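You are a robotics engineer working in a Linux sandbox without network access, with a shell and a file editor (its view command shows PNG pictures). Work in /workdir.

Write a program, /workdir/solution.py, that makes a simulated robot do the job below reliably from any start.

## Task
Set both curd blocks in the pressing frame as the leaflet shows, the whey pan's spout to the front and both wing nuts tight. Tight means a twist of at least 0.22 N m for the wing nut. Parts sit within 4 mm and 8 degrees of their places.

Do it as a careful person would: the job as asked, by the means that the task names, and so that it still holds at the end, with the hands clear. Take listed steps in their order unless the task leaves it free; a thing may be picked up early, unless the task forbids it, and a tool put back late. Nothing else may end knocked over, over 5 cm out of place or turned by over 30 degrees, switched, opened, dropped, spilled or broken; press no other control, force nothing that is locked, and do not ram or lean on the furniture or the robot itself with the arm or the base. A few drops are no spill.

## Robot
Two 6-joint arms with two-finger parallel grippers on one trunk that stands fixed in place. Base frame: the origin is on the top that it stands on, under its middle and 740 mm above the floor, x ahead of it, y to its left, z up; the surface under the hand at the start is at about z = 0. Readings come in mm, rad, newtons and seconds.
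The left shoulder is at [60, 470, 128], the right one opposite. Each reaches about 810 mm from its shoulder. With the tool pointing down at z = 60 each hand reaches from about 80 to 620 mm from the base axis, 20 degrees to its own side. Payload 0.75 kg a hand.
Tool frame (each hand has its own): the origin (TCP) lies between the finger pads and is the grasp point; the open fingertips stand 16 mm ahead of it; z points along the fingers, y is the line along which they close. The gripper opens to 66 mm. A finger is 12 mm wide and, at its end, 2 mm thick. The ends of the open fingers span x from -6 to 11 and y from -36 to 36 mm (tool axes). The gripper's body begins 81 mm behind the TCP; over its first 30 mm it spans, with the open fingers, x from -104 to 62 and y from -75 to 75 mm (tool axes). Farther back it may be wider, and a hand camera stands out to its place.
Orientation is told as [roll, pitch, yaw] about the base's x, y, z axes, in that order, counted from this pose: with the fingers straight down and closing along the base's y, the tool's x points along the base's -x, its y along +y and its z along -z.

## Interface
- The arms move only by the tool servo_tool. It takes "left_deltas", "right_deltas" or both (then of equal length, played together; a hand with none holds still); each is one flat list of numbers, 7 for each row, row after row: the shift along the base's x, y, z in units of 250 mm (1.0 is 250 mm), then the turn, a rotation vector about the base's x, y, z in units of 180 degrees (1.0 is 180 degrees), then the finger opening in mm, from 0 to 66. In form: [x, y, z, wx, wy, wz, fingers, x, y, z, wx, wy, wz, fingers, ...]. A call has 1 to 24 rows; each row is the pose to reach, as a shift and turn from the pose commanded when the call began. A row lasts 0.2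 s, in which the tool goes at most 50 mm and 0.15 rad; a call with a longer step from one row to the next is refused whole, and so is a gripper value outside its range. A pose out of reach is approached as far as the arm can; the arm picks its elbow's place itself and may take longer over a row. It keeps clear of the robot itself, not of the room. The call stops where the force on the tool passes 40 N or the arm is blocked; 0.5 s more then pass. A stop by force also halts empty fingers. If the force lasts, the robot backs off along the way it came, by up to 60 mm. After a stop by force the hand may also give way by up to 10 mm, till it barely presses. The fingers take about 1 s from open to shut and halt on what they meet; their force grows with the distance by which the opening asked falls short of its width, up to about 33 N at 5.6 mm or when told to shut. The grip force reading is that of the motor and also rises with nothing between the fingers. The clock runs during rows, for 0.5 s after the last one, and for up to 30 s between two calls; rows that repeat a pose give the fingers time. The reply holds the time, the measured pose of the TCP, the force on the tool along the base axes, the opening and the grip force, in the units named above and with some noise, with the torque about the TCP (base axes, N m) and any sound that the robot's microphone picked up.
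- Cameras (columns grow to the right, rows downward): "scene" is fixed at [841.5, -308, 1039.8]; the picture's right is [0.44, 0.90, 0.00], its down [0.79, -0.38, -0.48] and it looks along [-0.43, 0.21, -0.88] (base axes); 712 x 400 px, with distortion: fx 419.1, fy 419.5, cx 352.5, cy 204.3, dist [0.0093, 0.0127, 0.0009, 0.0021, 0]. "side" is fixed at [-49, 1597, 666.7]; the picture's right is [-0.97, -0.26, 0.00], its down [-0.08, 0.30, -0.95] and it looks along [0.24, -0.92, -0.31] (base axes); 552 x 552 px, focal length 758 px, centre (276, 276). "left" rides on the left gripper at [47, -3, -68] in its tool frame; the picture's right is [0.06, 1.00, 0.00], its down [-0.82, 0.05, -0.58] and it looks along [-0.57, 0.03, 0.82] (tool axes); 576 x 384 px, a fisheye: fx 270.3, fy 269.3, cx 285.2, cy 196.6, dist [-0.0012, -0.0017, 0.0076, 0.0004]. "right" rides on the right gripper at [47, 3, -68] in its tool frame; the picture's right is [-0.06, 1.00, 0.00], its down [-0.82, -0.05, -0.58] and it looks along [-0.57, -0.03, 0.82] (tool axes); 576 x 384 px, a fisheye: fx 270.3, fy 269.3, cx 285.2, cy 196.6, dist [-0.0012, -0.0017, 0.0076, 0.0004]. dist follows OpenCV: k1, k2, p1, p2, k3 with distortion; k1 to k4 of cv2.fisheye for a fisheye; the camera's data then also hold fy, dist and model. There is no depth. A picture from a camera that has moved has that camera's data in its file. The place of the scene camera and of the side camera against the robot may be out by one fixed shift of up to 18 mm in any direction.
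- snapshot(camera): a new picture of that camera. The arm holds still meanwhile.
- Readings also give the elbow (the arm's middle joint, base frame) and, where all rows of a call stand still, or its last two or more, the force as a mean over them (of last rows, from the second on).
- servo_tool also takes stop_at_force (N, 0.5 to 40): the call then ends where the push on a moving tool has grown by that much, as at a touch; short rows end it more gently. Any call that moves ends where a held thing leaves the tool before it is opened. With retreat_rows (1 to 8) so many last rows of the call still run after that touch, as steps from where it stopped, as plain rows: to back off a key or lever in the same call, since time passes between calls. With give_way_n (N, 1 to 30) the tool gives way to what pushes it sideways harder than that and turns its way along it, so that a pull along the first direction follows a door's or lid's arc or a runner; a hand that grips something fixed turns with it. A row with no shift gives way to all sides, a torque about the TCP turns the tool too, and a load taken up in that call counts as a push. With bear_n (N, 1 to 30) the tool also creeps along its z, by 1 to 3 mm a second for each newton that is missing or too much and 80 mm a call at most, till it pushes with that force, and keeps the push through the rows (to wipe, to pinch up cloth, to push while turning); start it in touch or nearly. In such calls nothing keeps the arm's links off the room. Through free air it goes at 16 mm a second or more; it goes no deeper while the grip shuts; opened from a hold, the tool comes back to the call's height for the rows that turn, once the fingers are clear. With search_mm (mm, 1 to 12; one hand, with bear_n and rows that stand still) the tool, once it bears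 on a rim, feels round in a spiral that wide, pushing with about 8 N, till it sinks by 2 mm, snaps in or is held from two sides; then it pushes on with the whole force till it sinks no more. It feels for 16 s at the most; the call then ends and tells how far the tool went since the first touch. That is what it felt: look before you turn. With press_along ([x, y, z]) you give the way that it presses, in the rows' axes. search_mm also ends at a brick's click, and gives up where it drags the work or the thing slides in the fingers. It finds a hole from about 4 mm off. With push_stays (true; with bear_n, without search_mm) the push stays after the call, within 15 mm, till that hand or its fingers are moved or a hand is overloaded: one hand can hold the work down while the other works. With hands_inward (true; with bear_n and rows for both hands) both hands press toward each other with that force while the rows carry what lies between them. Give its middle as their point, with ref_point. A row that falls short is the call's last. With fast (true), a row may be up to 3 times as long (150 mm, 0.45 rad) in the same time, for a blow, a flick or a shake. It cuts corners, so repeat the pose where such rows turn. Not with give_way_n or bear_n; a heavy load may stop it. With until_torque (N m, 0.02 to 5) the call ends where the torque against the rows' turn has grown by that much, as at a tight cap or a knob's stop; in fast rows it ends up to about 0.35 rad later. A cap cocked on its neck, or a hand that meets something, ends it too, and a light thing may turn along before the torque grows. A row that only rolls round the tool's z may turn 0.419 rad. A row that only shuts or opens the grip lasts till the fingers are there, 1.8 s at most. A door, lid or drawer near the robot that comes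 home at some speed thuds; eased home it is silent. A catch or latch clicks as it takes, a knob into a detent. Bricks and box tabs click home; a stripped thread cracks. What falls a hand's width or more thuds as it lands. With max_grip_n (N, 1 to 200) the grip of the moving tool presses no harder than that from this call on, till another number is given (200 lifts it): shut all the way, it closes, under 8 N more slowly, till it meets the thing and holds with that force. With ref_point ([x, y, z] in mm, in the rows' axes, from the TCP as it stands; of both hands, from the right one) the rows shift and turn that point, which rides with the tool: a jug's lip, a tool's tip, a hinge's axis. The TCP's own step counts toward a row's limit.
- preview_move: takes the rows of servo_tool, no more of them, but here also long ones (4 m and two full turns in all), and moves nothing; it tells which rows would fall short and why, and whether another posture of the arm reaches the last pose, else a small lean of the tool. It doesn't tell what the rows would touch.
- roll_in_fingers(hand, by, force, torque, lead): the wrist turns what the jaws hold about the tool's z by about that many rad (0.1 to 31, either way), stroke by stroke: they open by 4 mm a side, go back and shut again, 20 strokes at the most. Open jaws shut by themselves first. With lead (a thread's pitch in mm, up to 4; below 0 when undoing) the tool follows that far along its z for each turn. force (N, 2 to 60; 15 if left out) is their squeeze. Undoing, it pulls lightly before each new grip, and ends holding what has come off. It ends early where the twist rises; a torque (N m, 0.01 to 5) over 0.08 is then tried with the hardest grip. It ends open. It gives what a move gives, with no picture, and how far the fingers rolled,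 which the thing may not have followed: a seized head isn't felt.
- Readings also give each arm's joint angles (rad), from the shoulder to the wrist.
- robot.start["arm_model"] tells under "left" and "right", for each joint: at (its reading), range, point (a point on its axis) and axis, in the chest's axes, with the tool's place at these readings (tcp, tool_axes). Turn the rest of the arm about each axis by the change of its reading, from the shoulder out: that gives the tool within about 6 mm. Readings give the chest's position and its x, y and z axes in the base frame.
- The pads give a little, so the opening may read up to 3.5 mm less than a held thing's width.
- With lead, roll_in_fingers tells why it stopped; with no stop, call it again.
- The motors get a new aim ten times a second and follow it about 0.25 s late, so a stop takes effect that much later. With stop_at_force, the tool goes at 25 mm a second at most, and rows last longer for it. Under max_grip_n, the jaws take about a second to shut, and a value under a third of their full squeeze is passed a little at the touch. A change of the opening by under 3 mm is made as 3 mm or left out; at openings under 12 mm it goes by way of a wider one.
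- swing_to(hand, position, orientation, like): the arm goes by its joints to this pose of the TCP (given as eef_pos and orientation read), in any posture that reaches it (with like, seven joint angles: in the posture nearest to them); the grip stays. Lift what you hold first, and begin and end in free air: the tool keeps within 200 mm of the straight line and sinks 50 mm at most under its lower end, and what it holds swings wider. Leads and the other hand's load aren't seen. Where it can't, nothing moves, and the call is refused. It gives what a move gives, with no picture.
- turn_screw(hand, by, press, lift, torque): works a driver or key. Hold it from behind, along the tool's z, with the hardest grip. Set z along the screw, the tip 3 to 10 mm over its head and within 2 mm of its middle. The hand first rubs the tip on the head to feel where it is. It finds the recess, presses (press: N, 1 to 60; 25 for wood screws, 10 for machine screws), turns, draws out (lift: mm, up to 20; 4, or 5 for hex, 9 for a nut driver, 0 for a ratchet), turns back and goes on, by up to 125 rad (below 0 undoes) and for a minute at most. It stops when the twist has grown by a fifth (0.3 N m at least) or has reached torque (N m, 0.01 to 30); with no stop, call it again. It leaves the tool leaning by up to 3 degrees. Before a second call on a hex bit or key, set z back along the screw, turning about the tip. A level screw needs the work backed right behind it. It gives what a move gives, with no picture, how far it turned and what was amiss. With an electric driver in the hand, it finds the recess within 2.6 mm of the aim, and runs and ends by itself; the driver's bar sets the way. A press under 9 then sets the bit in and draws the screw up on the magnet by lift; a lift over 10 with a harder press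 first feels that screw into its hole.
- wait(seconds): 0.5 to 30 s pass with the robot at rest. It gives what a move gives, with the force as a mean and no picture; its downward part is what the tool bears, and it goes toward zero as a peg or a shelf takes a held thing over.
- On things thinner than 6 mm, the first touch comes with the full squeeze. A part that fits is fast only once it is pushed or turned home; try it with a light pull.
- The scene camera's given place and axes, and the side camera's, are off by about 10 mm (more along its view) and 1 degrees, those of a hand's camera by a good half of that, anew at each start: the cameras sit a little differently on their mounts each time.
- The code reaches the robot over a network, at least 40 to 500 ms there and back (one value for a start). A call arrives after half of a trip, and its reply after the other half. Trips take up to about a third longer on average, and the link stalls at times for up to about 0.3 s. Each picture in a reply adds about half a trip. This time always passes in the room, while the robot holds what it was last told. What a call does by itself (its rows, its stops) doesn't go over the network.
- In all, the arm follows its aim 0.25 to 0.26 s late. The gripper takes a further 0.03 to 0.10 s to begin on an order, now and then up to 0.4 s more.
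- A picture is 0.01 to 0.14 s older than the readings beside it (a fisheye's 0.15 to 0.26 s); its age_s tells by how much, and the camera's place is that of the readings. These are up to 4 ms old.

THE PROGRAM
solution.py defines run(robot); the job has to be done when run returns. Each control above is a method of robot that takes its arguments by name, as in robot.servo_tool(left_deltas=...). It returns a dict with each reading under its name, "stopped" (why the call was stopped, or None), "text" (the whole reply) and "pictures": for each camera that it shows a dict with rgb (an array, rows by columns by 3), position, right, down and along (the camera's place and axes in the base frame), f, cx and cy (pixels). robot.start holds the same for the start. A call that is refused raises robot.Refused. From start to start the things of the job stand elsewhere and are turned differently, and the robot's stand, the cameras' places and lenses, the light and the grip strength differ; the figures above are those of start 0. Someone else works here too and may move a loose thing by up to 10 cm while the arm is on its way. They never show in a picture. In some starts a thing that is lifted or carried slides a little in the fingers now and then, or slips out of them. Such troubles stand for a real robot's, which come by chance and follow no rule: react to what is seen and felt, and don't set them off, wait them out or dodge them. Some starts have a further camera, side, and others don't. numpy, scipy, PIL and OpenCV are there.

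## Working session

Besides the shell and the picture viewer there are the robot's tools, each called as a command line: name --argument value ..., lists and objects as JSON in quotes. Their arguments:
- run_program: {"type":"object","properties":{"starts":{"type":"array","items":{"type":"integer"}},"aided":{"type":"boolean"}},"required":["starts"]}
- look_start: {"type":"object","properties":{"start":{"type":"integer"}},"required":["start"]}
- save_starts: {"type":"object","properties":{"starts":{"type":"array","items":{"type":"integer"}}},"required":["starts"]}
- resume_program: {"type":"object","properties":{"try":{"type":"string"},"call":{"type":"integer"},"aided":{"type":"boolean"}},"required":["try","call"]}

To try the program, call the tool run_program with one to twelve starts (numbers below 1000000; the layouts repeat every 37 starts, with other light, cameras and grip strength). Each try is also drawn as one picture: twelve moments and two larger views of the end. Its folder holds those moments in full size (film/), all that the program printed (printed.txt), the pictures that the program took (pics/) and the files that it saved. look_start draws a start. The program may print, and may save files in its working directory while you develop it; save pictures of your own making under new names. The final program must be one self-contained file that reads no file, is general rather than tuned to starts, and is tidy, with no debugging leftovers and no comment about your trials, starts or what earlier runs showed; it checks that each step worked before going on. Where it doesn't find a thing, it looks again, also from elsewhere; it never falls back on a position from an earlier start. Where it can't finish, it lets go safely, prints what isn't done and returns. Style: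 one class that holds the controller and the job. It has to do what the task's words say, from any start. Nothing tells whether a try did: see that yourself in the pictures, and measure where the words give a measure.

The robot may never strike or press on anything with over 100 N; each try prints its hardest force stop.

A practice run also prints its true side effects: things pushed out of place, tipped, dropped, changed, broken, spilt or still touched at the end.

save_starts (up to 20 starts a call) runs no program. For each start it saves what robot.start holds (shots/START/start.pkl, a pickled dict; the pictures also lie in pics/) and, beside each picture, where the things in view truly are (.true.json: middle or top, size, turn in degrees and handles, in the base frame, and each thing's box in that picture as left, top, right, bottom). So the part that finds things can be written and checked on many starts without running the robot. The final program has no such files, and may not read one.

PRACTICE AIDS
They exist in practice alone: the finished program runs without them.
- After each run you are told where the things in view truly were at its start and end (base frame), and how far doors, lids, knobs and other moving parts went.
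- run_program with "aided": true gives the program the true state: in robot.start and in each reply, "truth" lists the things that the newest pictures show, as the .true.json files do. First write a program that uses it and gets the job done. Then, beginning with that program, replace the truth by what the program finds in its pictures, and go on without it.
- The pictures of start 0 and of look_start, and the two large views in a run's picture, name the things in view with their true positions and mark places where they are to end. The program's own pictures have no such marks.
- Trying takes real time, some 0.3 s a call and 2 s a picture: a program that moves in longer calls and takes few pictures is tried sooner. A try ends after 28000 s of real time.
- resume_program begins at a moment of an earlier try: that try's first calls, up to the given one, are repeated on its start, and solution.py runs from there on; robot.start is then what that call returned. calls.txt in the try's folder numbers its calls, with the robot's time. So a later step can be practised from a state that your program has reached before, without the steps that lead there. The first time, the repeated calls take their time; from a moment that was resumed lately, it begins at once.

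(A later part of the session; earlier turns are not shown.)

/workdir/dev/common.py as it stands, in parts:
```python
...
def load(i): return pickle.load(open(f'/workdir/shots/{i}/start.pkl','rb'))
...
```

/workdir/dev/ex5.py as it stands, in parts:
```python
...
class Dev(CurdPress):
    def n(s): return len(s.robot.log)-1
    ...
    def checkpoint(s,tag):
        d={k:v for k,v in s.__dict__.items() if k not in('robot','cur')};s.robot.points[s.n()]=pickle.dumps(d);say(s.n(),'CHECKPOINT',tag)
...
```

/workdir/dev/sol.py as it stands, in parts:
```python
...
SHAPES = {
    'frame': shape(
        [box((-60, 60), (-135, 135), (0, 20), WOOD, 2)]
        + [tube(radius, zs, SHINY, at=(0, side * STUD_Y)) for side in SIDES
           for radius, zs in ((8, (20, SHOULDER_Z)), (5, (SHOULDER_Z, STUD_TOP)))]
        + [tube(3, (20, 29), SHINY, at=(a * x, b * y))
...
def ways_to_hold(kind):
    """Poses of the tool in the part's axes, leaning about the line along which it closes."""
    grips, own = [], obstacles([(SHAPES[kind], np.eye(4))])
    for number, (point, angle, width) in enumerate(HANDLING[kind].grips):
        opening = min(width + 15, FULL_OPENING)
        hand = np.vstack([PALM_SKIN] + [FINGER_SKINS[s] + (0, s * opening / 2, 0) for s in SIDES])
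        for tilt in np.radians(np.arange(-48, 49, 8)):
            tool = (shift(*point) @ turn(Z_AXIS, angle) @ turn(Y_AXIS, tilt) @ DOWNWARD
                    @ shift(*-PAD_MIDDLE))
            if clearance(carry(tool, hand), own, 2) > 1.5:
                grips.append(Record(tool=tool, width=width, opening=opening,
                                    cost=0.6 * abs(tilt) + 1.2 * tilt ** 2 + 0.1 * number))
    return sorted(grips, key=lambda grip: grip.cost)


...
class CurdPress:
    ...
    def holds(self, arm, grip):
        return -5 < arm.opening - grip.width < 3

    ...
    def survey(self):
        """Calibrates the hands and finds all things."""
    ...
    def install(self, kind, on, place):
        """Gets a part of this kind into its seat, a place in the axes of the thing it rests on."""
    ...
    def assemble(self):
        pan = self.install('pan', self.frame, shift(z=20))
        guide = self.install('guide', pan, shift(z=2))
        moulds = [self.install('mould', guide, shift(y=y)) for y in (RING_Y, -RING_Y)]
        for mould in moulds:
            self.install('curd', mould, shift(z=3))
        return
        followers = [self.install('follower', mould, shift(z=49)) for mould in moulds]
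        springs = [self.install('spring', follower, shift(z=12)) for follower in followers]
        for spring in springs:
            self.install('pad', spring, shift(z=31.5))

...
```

```bash
cd /workdir/dev; cat build.py rec.py ex5.py ex6.py viz.py t15.py t17.py t18.py common.py
```

```text
import glob,sys
src=''.join(open(f).read() for f in sorted(glob.glob('/workdir/src/[0-9]_*.py')))
open('/workdir/dev/sol.py','w').write(src)
if len(sys.argv)>1:
    extra='' if sys.argv[1]=='final' else ''.join('\n\n'+open('/workdir/dev/'+a+'.py').read() for a in sys.argv[1:])
    open('/workdir/solution.py','w').write(src+extra)
import pickle, traceback
class Recorder:
    def __init__(s,robot): s.r=robot;s.start=robot.start;s.Refused=robot.Refused;s.log=[('start',{},robot.start)]
    def __getattr__(s,name):
        def call(**kw):
            rep=getattr(s.r,name)(**kw);s.log.append((name,kw,rep));return rep
        return call
    def save(s):
        for n,kw,rep in s.log:
            for c,p in list(rep.get('pictures',{}).items()):
                if 'rgb' in p: rep['pictures'][c]={**p,'rgb':cv2.imencode('.png',p['rgb'])[1]}
        pickle.dump(s.log,open('log.pkl','wb'))
import time as _time
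np.set_printoptions(precision=1,suppress=True,linewidth=200)
KIND={'whey pan':'pan','mould guide':'guide','baby mould':'mould','curd block':'curd','mould follower':'follower','press spring':'spring','spring pad':'pad','pressing bar':'bar','wing nut':'nut','leaflet':'leaflet'}
LINES=[]
def say(*a): LINES.append(' '.join(str(x) for x in a))
class Dev(CurdPress):
    def n(s): return len(s.robot.log)-1
    def look(s,arm,watched=None):
        shot=super().look(arm,watched);s.mark(shot,watched);return shot
    def mark(s,shot,watched):
        s.robot.notes[s.n()]=dict(state=s.state.copy(),poses=[(t.kind,s.pose_of(t)) for t in s.known()],cam=s.pose_of(shot.arm.camera),tool=s.pose_of(shot.arm),
            out=[(o.item.kind,o.support,s.linearise(shot,o)[0].astype(np.float32),o.found.astype(np.float32),o.normals.astype(np.float32),o.score.astype(np.float32)) for o in shot.seen.values()])
        txt=''
        if watched:
            txt='%s sup %.2f'%(watched.kind,s.support(shot,watched))
            if getattr(s,'cur',None) and s.cur.thing is watched:
                T=inverse(s.seat_pose(s.cur.seat))@s.pose_of(watched);txt+=' rel %s lean %.1f yaw %.1f'%(T[:3,3],np.degrees(lean(T)),np.degrees(wrapped(heading(T),np.pi)))
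                if shot.arm.load: d=difference(s.local_pose(watched),inverse(s.cur.grip.tool));txt+=' inhand %s %s'%(-d[:3],-np.degrees(d[3:]))
        say('  ',s.n(),'look',shot.arm.side[0],txt,'|',' '.join('%s%.0f'%(o.item.kind[:2],o.support*100) for o in shot.seen.values()))
    def glide(s,arm,goal,pace=12,**k):
        r=super().glide(arm,goal,pace,**k);d=difference(s.pose_of(arm),goal)
        say('  ',s.n(),'glide err',d[:3],np.degrees(d[3:]),'F',arm.force,'w',arm.opening,r or '');return r
    def follow(s,arm,postures,hold=1,**k):
        r=super().follow(arm,postures,hold,**k)
        if r: say('  ',s.n(),'STOPPED',r);print(s.n(),'stopped',r)
        return r
    def set_fingers(s,arm,opening,**k):
        r=super().set_fingers(arm,opening,**k);say('  ',s.n(),'fingers',opening,'->',arm.opening,'F',arm.force);return r
    def take(s,plan):
        s.cur=plan;say(s.n(),'TAKE',plan.thing.kind,plan.arm.side,'tilt %.0f cost %.1f'%(np.degrees(np.pi-lean(plan.grip.tool)),plan.cost),'relay' if plan.seat.on is None else '',s.pose_of(plan.thing)[:3,3])
        r=super().take(plan)
        if not r: print(s.n(),'take failed',plan.thing.kind)
        return r
    def put(s,plan):
        say(s.n(),'PUT');r=super().put(plan)
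        if not r: print(s.n(),'put failed',plan.thing.kind)
        return r
    def install(s,kind,*a,**k):
        s.checkpoint(kind);return super().install(kind,*a,**k)
    def checkpoint(s,tag):
        d={k:v for k,v in s.__dict__.items() if k not in('robot','cur')};s.robot.points[s.n()]=pickle.dumps(d);say(s.n(),'CHECKPOINT',tag)
def run(robot):
    r=Recorder(robot);r.notes={};r.points={};c=Dev(r);t0=_time.process_time()
    try: c.run()
    except Exception: traceback.print_exc();say(traceback.format_exc())
    c.checkpoint('end');print('calls',c.n(),'cpu %.0f'%(_time.process_time()-t0))
    open('trace.txt','w').write('\n'.join(LINES));pickle.dump((r.notes,r.points),open('notes.pkl','wb'));r.save()
def run(robot):
    r=Recorder(robot);c=CurdPress(r);arm=c.arms[1];out=[]
    c.travel(c.arms[0],([solve_joints('left',c.outlook(c.arms[0],0,200,tilt=0))],36))
    for rad,tilt in((500,.15),):
        q=solve_joints('right',c.outlook(arm,0.75,rad,height=200,tilt=tilt));c.travel(arm,([q],30),hold=2)
        aim=solve_joints('right',arm.reading)+arm.lead
        for j,st in((4,3),(2,3),(0,2),(3,3),(1,6)):
            for d in [1]*7+[-1]*10+[1]*7:
                new=aim.copy();new[j]+=d*st*1e-3
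                row=np.r_[difference(chain('right',new)[6],chain('right',aim)[6])/ROW_UNITS,66].tolist();aim=new
                rep=r.servo_tool(right_deltas=row*3);c.take_readings(rep);out.append((j,aim.copy(),arm.joints.copy(),solve_joints('right',arm.reading),arm.reading.copy()))
    pickle.dump(out,open('out.pkl','wb'))
from sol import *
import pickle,time
np.set_printoptions(precision=2,suppress=True,linewidth=190)
KIND={'whey pan':'pan','mould guide':'guide','baby mould':'mould','curd block':'curd','mould follower':'follower','press spring':'spring','spring pad':'pad','pressing bar':'bar','wing nut':'nut','leaflet':'leaflet'}
def save(n,im): cv2.imwrite('/workdir/tmp/'+n+'.png',np.ascontiguousarray(im[:,:,::-1]) if im.ndim==3 else im)
def tile(ims,cols):
    ims=list(ims)
    while len(ims)%cols: ims.append(ims[0]*0)
    return np.vstack([np.hstack(ims[r:r+cols]) for r in range(0,len(ims),cols)])
PAL=np.array([(0,110,0),(220,160,80),(130,130,130),(0,0,255),(255,255,255),(255,255,120),(255,0,0),(60,0,60),(255,120,0),(0,0,0),(0,0,0)],np.float32)
def classes(shot): return np.clip(np.einsum('khw,kc->hwc',shot.likely/shot.likely.sum(0),PAL),0,255).astype(np.uint8)
def draw(c,shot,outlines=None,sc=1,base=None,flip=True):
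    im=(shot.lens['rgb'] if base is None else base).copy()
    m=cv2.resize(shot.open.astype(np.uint8),im.shape[1::-1],interpolation=cv2.INTER_NEAREST);im[(m==0),0]=np.minimum(im[m==0,0].astype(int)+35,255)
    if sc!=1: im=cv2.resize(im,None,fx=sc,fy=sc,interpolation=cv2.INTER_CUBIC)
    outlines=list(shot.seen.values()) if outlines is None else outlines;T=[]
    for o in outlines:
        if o.item.kind!='arm' and o.item.base is None: continue
        px=c.linearise(shot,o)[0];miss=((px-o.found)*o.normals).sum(1)
        for u,w,d in zip(px,o.score,miss): cv2.circle(im,tuple(int(x) for x in((u+.5)*sc-.5)*8),7,(255,0,0) if w<.25 else (0,255,0) if abs(d)<1 else (255,0,255),-1,cv2.LINE_AA,3)
        T.append((px.mean(0)*sc,'%s %.2f'%(o.item.kind[:2],o.support)))
    H,W=im.shape[:2]
    if flip: im=np.ascontiguousarray(im[::-1,::-1])
    for u,t in T: cv2.putText(im,t,(int(W-u[0])+10,int(H-u[1])-10) if flip else (int(u[0]),int(u[1])),0,.4,(255,255,0),1)
    return im
def errors(c,truth):
    out=[]
    for t in c.known():
        T=c.pose_of(t);m=carry(T,t.shape.middle);tr=[np.array(x['centre']) for x in truth if KIND.get(x['name'])==t.kind]
        e=min((m-x for x in tr),key=np.linalg.norm) if tr else m
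        out.append('%s(%.0f,%.0f)'%(t.kind[:3],e[0],e[1]))
    return ' '.join(out)
def readlog(run):
    log=pickle.load(open(f'/workdir/runs/{run}/log.pkl','rb'))
    return log
def unpack(rep):
    rep=dict(rep)
    if rep.get('pictures'): rep['pictures']={c:({**p,'rgb':cv2.imdecode(p['rgb'],1)} if 'rgb' in p and p['rgb'].ndim<3 else p) for c,p in rep['pictures'].items()}
    return rep
class Fake:
    class Refused(Exception): pass
    def __init__(s,start): s.start=start
    def snapshot(s,camera): return s.rep
def true_pose(t):
    k=KIND[t['name']];T=shift(*t['centre'][:2],t['foot_top_z'][0])@turn(Z_AXIS,np.radians(t['yaw']+90))
    return k,T@shift(17) if k=='pan' else T
SURV=['011_start1']+['012_start%d'%i for i in(2,3,6,7,8,9,10)]
# offline planning on the true layouts
from viz import *
import common,sys,json
FR=pickle.load(open('/workdir/tmp/frames.pkl','rb'))
def world(st):
    c=CurdPress(Fake(common.load(st)));tr=common.truth(st);used=set()
    for a in c.arms:
        a.reading=c.outlook(a,0,200,tilt=0);a.joints=solve_joints(a.side,a.reading)
    c.admit(c.frame,shift(*FR[st]),None,np.zeros(6))
    for t in tr:
        if t['name'] not in KIND: continue
        k,T=true_pose(t);th=[x for x in c.things if x.kind==k and x.base is None]
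        if th: c.admit(th[0],T,None,np.zeros(6))
    return c
FR.update({1:(370,-40),2:(370,-40),3:(370,60),6:(370,-40),7:(370,-40),8:(370,60),9:(270,-90),10:(370,-40),0:(370,-40)})
def setarm(a,q): a.reading=chain(a.side,q)[6];a.joints=q
def sim(st):
    c=world(st);out=[]
    if c.leaflet.base is None: c.admit(c.leaflet,shift(686,-40),None,np.zeros(6))
    def take(p):
        o=c.other(p.arm);setarm(o,solve_joints(o.side,c.outlook(o,0,200,tilt=0)))
        t=p.thing;t.base=t.base@turn(Z_AXIS,p.start);q=nearest_posture(p.arm.side,shift(z=30)@c.pose_of(t)@p.grip.tool)
        p.ok=c.route(p.arm,q) is not None;setarm(p.arm,q);p.arm.opening=p.arm.fingers=p.grip.width
        c.admit(t,inverse(p.grip.tool),p.arm,np.zeros(6));p.arm.load=t;return True
    def put(p):
        T=c.seat_pose(p.seat)@turn(Z_AXIS,p.end);q=nearest_posture(p.arm.side,shift(z=p.seat.entry+15)@T@p.grip.tool)
        ok=c.route(p.arm,q) is not None;setarm(p.arm,nearest_posture(p.arm.side,shift(z=40+p.seat.drop)@T@p.grip.tool));p.arm.load=None;p.arm.opening=p.arm.fingers=p.grip.opening
        c.admit(p.thing,c.seat_pose(p.seat),None,np.zeros(6))
        out.append('%s%s%s%d:%.1f%s'%('~'*(p.seat.on is None),p.thing.kind[:2],p.arm.side[0].upper(),round(np.degrees(np.pi-lean(p.grip.tool))),p.cost,'' if ok and p.ok else '!%d%d'%(p.ok,ok)));return True
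    c.take,c.put=take,put;t0=time.time()
    try:
        for t in c.things:
            if t.base is None: raise RuntimeError('no truth '+t.kind)
        c.assemble();c.install('bar',c.frame,shift(z=137))
    except RuntimeError as e: out.append(str(e))
    print(st,tuple(map(int,FR[st])),'%.0fs'%(time.time()-t0),' '.join(out),flush=True)
if __name__=='__main__':
    for st in map(int,sys.argv[1:]): sim(st)
from viz import *
import sys
np.set_printoptions(precision=1,suppress=True,linewidth=200)
log=readlog(sys.argv[1]);side=sys.argv[2];prev=None
for n,(name,kw,rep) in enumerate(log):
    if name!='servo_tool': continue
    q=np.delete(rep[side+'_joint angles'],2)*JOINT_SIGNS[side]
    if int(sys.argv[3])<=n<=int(sys.argv[4]) and side+'_deltas' in kw:
        rows=np.reshape(kw[side+'_deltas'],(-1,7));ex=[l for l in rep['text'].split('\n') if not l.startswith(('left_','right_','chest','clock','left joints allow','right joints allow'))]
        print(n,len(rows),'first',rows[0,:3]*250,'last',rows[-1,:3]*250,'moved',np.subtract(rep[side+'_eef_pos'],pp),'q',q.round(2).tolist(),'dq',(q-prev)*1e3,ex)
    prev=q;pp=rep[side+'_eef_pos']
print(log[int(sys.argv[3])+1][2]['text'][:1500])
from viz import *
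import sys
np.set_printoptions(precision=0,suppress=True,linewidth=200)
def reading(rep,side): return pose(rep[side+'_eef_pos'],Rotation.from_euler('xyz',rep[side+'_orientation']).as_matrix())@DOWNWARD
def track(log,side):
    q=solve_joints(side,reading(log[0][2],side));cmd=reading(log[0][2],side);out=[]
    for n,(name,kw,rep) in enumerate(log):
        if name!='servo_tool' or side+'_deltas' not in kw: continue
        rows=np.reshape(kw[side+'_deltas'],(-1,7));A=np.array([solve_joints(side,cmd)]+[solve_joints(side,nudged(cmd,r[:6]*ROW_UNITS)) for r in rows]);cmd=nudged(cmd,rows[-1,:6]*ROW_UNITS)
        q1=solve_joints(side,reading(rep,side));out.append((n,A,q,q1,rep));q=q1
    return out
if __name__=='__main__':
    log=readlog(sys.argv[1]);side=sys.argv[2]
    for n,A,q0,q1,rep in track(log,side):
        if int(sys.argv[3])<=n<=int(sys.argv[4]): print('%3d'%n,len(A)-1,'q %.2f %.2f %.2f'%tuple(q1[[1,2,4]]),'lead',' '.join('%4.0f'%x for x in(A[-1]-q1)*1e3),' daim',' '.join('%4.0f'%x for x in(A[-1]-A[0])*1e3),' dq',' '.join('%4.0f'%x for x in(q1-q0)*1e3),'Fz %.0f'%rep[side+'_wrist_force'][2],rep['stopped'] or '')
import pickle,numpy as np,cv2,json,sys,glob
def load(i): return pickle.load(open(f'/workdir/shots/{i}/start.pkl','rb'))
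def truth(i):
    out=[]
    for f in glob.glob(f'/workdir/shots/{i}/pics/*.true.json'):
        for t in json.load(open(f))['things']:
            if not any(o['name']==t['name'] and o.get('centre')==t.get('centre') for o in out): out.append(t)
    return out
np.set_printoptions(precision=3,suppress=True,linewidth=170)
from scipy.spatial.transform import Rotation as Rot
def camR(p):
    R=np.array([p['right'],p['down'],p['along']],float).T
    u,_,v=np.linalg.svd(R); return u@v
def projc(p,X):
    x,y,z=X[...,0],X[...,1],X[...,2]
    fy=p.get('fy',p['f']); k=p.get('dist',np.zeros(5))
    if p.get('model')=='fisheye':
        r=np.hypot(x,y)+1e-9; t=np.arctan2(r,z); t2=t*t
        s=t*(1+t2*(k[0]+t2*(k[1]+t2*(k[2]+t2*k[3]))))/r
        a,b=x*s,y*s
    else:
        z=np.maximum(z,1e-3);a,b=x/z,y/z; r2=np.minimum(a*a+b*b,4); s=1+r2*(k[0]+r2*(k[1]+r2*k[4]))
        a,b=a*s+2*k[2]*a*b+k[3]*(r2+2*a*a),b*s+k[2]*(r2+2*b*b)+2*k[3]*a*b
    return np.stack([p['f']*a+p['cx'],fy*b+p['cy']],-1)
def proj(p,X): return projc(p,(np.asarray(X,float)-p['position'])@camR(p))
def topdown(p,z=0,res=2.,xr=(-50,800),yr=(-700,700)):
    xs=np.arange(xr[1],xr[0],-res);ys=np.arange(yr[1],yr[0],-res)
    X=np.stack([*np.meshgrid(xs,ys,indexing='ij'),np.full((len(xs),len(ys)),z)],-1)
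    uv=proj(p,X).astype(np.float32)
    return cv2.remap(p['rgb'],uv[...,0],uv[...,1],cv2.INTER_LINEAR)
def save(n,im): cv2.imwrite('/workdir/tmp/'+n+'.png',np.ascontiguousarray(im[:,:,::-1]) if im.ndim==3 else im)
def tile(ims,cols):
    ims=list(ims)
    while len(ims)%cols: ims.append(ims[0]*0)
    return np.vstack([np.hstack(ims[r:r+cols]) for r in range(0,len(ims),cols)])
```

View /workdir/start0/pics/000_scene.png

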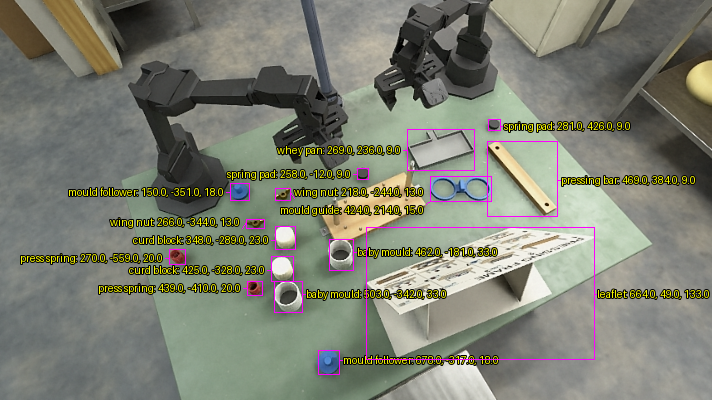

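```bash
cd /workdir/runs/013_start0; ls; head -5 calls.txt | cut -c1-200; tail -3 calls.txt | cut -c1-200; grep -n CHECK trace.txt; tail -40 trace.txt | cut -c1-220
```

```text
calls.txt
film
film.png
log.pkl
notes.pkl
pics
printed.txt
solution.py
trace.txt
1 4.0 s servo_tool
2 7.4 s servo_tool
3 10.0 s servo_tool
4 10.1 s snapshot
5 10.3 s snapshot
217 365.2 s servo_tool
218 368.0 s servo_tool
219 369.2 s servo_tool
11:26 CHECKPOINT pan
39:56 CHECKPOINT guide
77:97 CHECKPOINT mould
100:124 CHECKPOINT mould
135:160 CHECKPOINT curd
188:219 CHECKPOINT end
   177 glide err [-0.8 -0.4 -0.9] [ 0.2 -0.1  0.3] F [1.6 0.  2.1] w 64.0 
   178 fingers 0 -> 42.5 F [-0.3 -0.9  1.7]
   179 fingers 64 -> 63.8 F [-0.4  1.2  0.8]
179 TAKE curd right tilt 16 cost 1.8  [ 421.8 -331.6   -0.1]
   181 look r  | fr88 le74 pa84 gu82 cu99 cu100 fo100 sp90
   183 look r  | fr82 le77 cu98 cu100 fo98 sp86
   184 glide err [-1.8 -1.  -0.5] [ 0.2  0.  -0.2] F [0.7 0.6 2.4] w 63.8 
   185 glide err [-2.6 -1.3 -3. ] [-0.   0.6 -0.3] F [-3.3 -1.7  1.2] w 63.8 
   186 glide err [-0.5  0.1 -1.5] [-0.   0.2  0.2] F [ 0.   0.2 -1.7] w 63.8 
   187 glide err [ 0.8  0.4 -0.2] [ 0.1 -0.2  0.4] F [-0.4 -0.4 -1.7] w 63.8 
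   188 fingers 0 -> 42.2 F [-0.5 -1.6 -1.1]
   189 fingers 64 -> 63.6 F [ 0.5  0.4 -2.2]
189 TAKE curd right tilt 16 cost 1.8  [ 421.9 -331.5   -0.1]
   191 look r  | fr83 le73 pa84 gu90 cu100 cu100 fo98 sp90
   193 look r  | fr83 le76 pa71 cu96 cu100 fo100 sp87
   194 glide err [-0.7  0.3 -0.6] [ 0.1  0.2 -0.1] F [-0.1 -0.6  2.7] w 63.6 
   195 glide err [-0.3 -1.4 -2.2] [0.  0.2 0.1] F [-0.1  0.3  2.5] w 63.6 
   196 glide err [-0.2 -1.5 -2.1] [-0.1  0.2 -0.5] F [ 0.9  0.4 -1.8] w 63.6 
   197 glide err [-0.6  0.  -1.4] [-0.   0.1 -0.4] F [ 0.1  0.  -3.4] w 63.6 
   198 glide err [-1.1 -0.1 -1.2] [-0.2  0.3  0.1] F [-1.   0.4 -3.9] w 63.6 
   199 fingers 0 -> 42.9 F [0.7 1.3 0.5]
   200 fingers 64 -> 63.8 F [ 1.1  0.1 -2.4]
200 TAKE curd right tilt 16 cost 1.8  [ 422.4 -331.6   -0.1]
   202 look r  | fr84 le74 pa80 gu100 cu99 cu100 fo99 sp90
   204 look r  | fr79 le77 pa83 cu99 cu100 fo100 sp86
   205 glide err [-0.5  0.9 -0.6] [0.2 0.  0.2] F [0.1 0.3 2.5] w 63.8 
   206 glide err [ 0.6 -0.  -1.3] [0.2 0.  0.2] F [-0.7  0.6  2.6] w 63.8 
   207 glide err [ 0.8 -0.6 -1.5] [ 0.1 -0.1 -0.5] F [ 2.8  0.5 -1.1] w 63.8 
   208 glide err [-0.2  0.2 -1.1] [ 0.3  0.1 -0.1] F [ 1.6  0.6 -2.9] w 63.8 
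   209 fingers 0 -> 43.3 F [3.7 1.2 0.5]
   210 fingers 64 -> 63.8 F [ 1.8 -0.2 -2.2]
210 TAKE curd right tilt 16 cost 1.8  [ 423.3 -331.3   -0.1]
   212 look r  | fr86 le73 pa69 gu97 cu99 cu100 fo100 sp96
   214 look r  | fr81 le75 cu99 cu100 fo100 sp87
   215 glide err [-1.1  0.1  0.1] [-0.   0.2  0.1] F [-0.2 -0.7  2.4] w 63.8 
   216 glide err [0.8 0.1 0.3] [-0.   0.1  0. ] F [0.6 0.1 3.2] w 63.8 
   217 glide err [-0.6 -0.1 -0.9] [-0.1 -0.3  0.2] F [ 0.8 -0.2  1.7] w 63.8 
   218 fingers 0 -> 43.1 F [0.8 0.3 3. ]
   219 fingers 64 -> 63.6 F [-0.9  0.6  0.4]
219 CHECKPOINT end
```

```bash
cd /workdir/dev; cat > build.py <<'EOF'
# python build.py            -> dev/sol.py
# python build.py final      -> solution.py (clean)
# python build.py rec ex5 [more] [@run:call]  -> solution.py with hooks (and a checkpoint to resume from)
import glob,sys,pickle,base64,zlib
src=''.join(open(f).read() for f in sorted(glob.glob('/workdir/src/[0-9]_*.py')))
open('/workdir/dev/sol.py','w').write(src)
if len(sys.argv)>1:
    extra=''
    for a in sys.argv[1:]:
        if a[0]=='@':
            run,call=a[1:].split(':');pts=pickle.load(open(glob.glob(f'/workdir/runs/{run}*/notes.pkl')[0],'rb'))[1]
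            extra+='\nRESUME=(%d,%r)\n'%(int(call),base64.b64encode(zlib.compress(pts[int(call)])))
        elif a!='final': extra+='\n\n'+open('/workdir/dev/'+a+'.py').read()
    open('/workdir/solution.py','w').write(src+extra)
EOF
python - <<'EOF'
s=open('/workdir/dev/ex5.py').read()
s=s.replace("def n(s): return len(s.robot.log)-1","k=0;first=0\n    def n(s): return s.first+len(s.robot.log)-1\n    def survey(s):\n        if not s.first: super().survey()")
s=s.replace("""        s.checkpoint(kind);return super().install(kind,*a,**k)""","""        s.k+=1
        if s.k<=len(s.installed): return s.installed[s.k-1]
        s.checkpoint(kind);return super().install(kind,*a,**k)""")
s=s.replace("if k not in('robot','cur')}","if k not in('robot','cur','k','first')}")
s=s.replace("""r.points={};c=Dev(r);t0""","""r.points={};c=make(r);t0""")
s=s.replace("def run(robot):","""RESUME=None
def make(r):
    if RESUME is None: return Dev(r)
    import base64,zlib
    c=Dev.__new__(Dev);c.__dict__.update(pickle.loads(zlib.decompress(base64.b64decode(RESUME[1]))));c.robot=r;c.first=RESUME[0]
    for t in c.things: t.shape=SHAPES[t.kind]
    if 'upgrade' in globals(): upgrade(c)
    return c
def run(robot):""")
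open('/workdir/dev/ex5.py','w').write(s)
s=open('/workdir/src/6_skills.py').read()
s=s.replace("return -5 < arm.opening - grip.width < 3","return -5 - grip.give < arm.opening - grip.width < 3")
open('/workdir/src/6_skills.py','w').write(s)
s=open('/workdir/src/2_models.py').read()
s=s.replace("Record(tool=tool, width=width, opening=opening,","Record(tool=tool, width=width, opening=opening, give=5 * (kind == 'curd'),")
open('/workdir/src/2_models.py','w').write(s)
s=open('/workdir/src/8_job.py').read()
s=s.replace("        return\n        followers","        followers")
open('/workdir/src/8_job.py','w').write(s)
EOF
python build.py rec ex5 @013_start0:160; ls -la ../solution.py
```

```text
-rw-r--r-- 1 agent agent 1087873 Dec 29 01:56 ../solution.py
```

resume_program --try "013_start0" --call 160

```text
start 0: the program ran to its end; ended at 696 s after 285 calls; force stops 0; side effects: none; picture: runs/015_start0/film.png
truly, at the start (base frame, mm): whey pan middle [269.0, 236.0, 9.0], turned -96.0 degrees; mould guide middle [424.0, 214.0, 15.0], turned 63.0 degrees; baby mould middle [462.0, -181.0, 33.0], turned 122.0 degrees; curd block middle [348.0, -289.0, 23.0], turned -72.0 degrees; mould follower middle [678.0, -317.0, 18.0], turned -125.0 degrees; press spring middle [270.0, -559.0, 20.0], turned 52.0 degrees; spring pad middle [258.0, -12.0, 9.0], turned 103.0 degrees; baby mould middle [503.0, -342.0, 33.0], turned -9.0 degrees; curd block middle [425.0, -328.0, 23.0], turned -92.0 degrees; mould follower middle [150.0, -351.0, 18.0], turned 15.0 degrees; press spring middle [439.0, -410.0, 20.0], turned 47.0 degrees; spring pad middle [281.0, 426.0, 9.0], turned -151.0 degrees; pressing bar middle [469.0, 384.0, 9.0], turned 2.0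 degrees; wing nut middle [218.0, -244.0, 13.0], turned -81.0 degrees; wing nut middle [266.0, -344.0, 13.0], turned -109.0 degrees; leaflet middle [664.0, 49.0, 133.0], turned -95.0 degrees
truly, at the end (base frame, mm): whey pan middle [353.0, -40.0, 29.0], turned -90.0 degrees; mould guide middle [370.0, -41.0, 39.0], turned -91.0 degrees; baby mould middle [369.0, -88.0, 57.0], turned 153.0 degrees; curd block middle [368.0, -88.0, 51.0], turned -64.0 degrees; mould follower middle [370.0, 5.0, 92.0], turned -81.0 degrees; press spring middle [370.0, 6.0, 106.0], turned 115.0 degrees; spring pad middle [371.0, 7.0, 127.0], turned 104.0 degrees; baby mould middle [371.0, 6.0, 57.0], turned 22.0 degrees; curd block middle [372.0, 5.0, 51.0], turned -47.0 degrees; mould follower middle [368.0, -87.0, 92.0], turned -13.0 degrees; press spring middle [367.0, -87.0, 106.0], turned 97.0 degrees; spring pad middle [366.0, -86.0, 127.0], turned -14.0 degrees; pressing bar middle [469.0, 384.0, 9.0], turned 2.0 degrees; wing nut middle [218.0, -244.0, 13.0], turned -81.0 degrees; wing nut middle [266.0, -344.0, 13.0], turned -109.0 degrees; leaflet middle [664.0, 49.0, 133.0], turned -95.0 degrees
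calls 445 cpu 34
```

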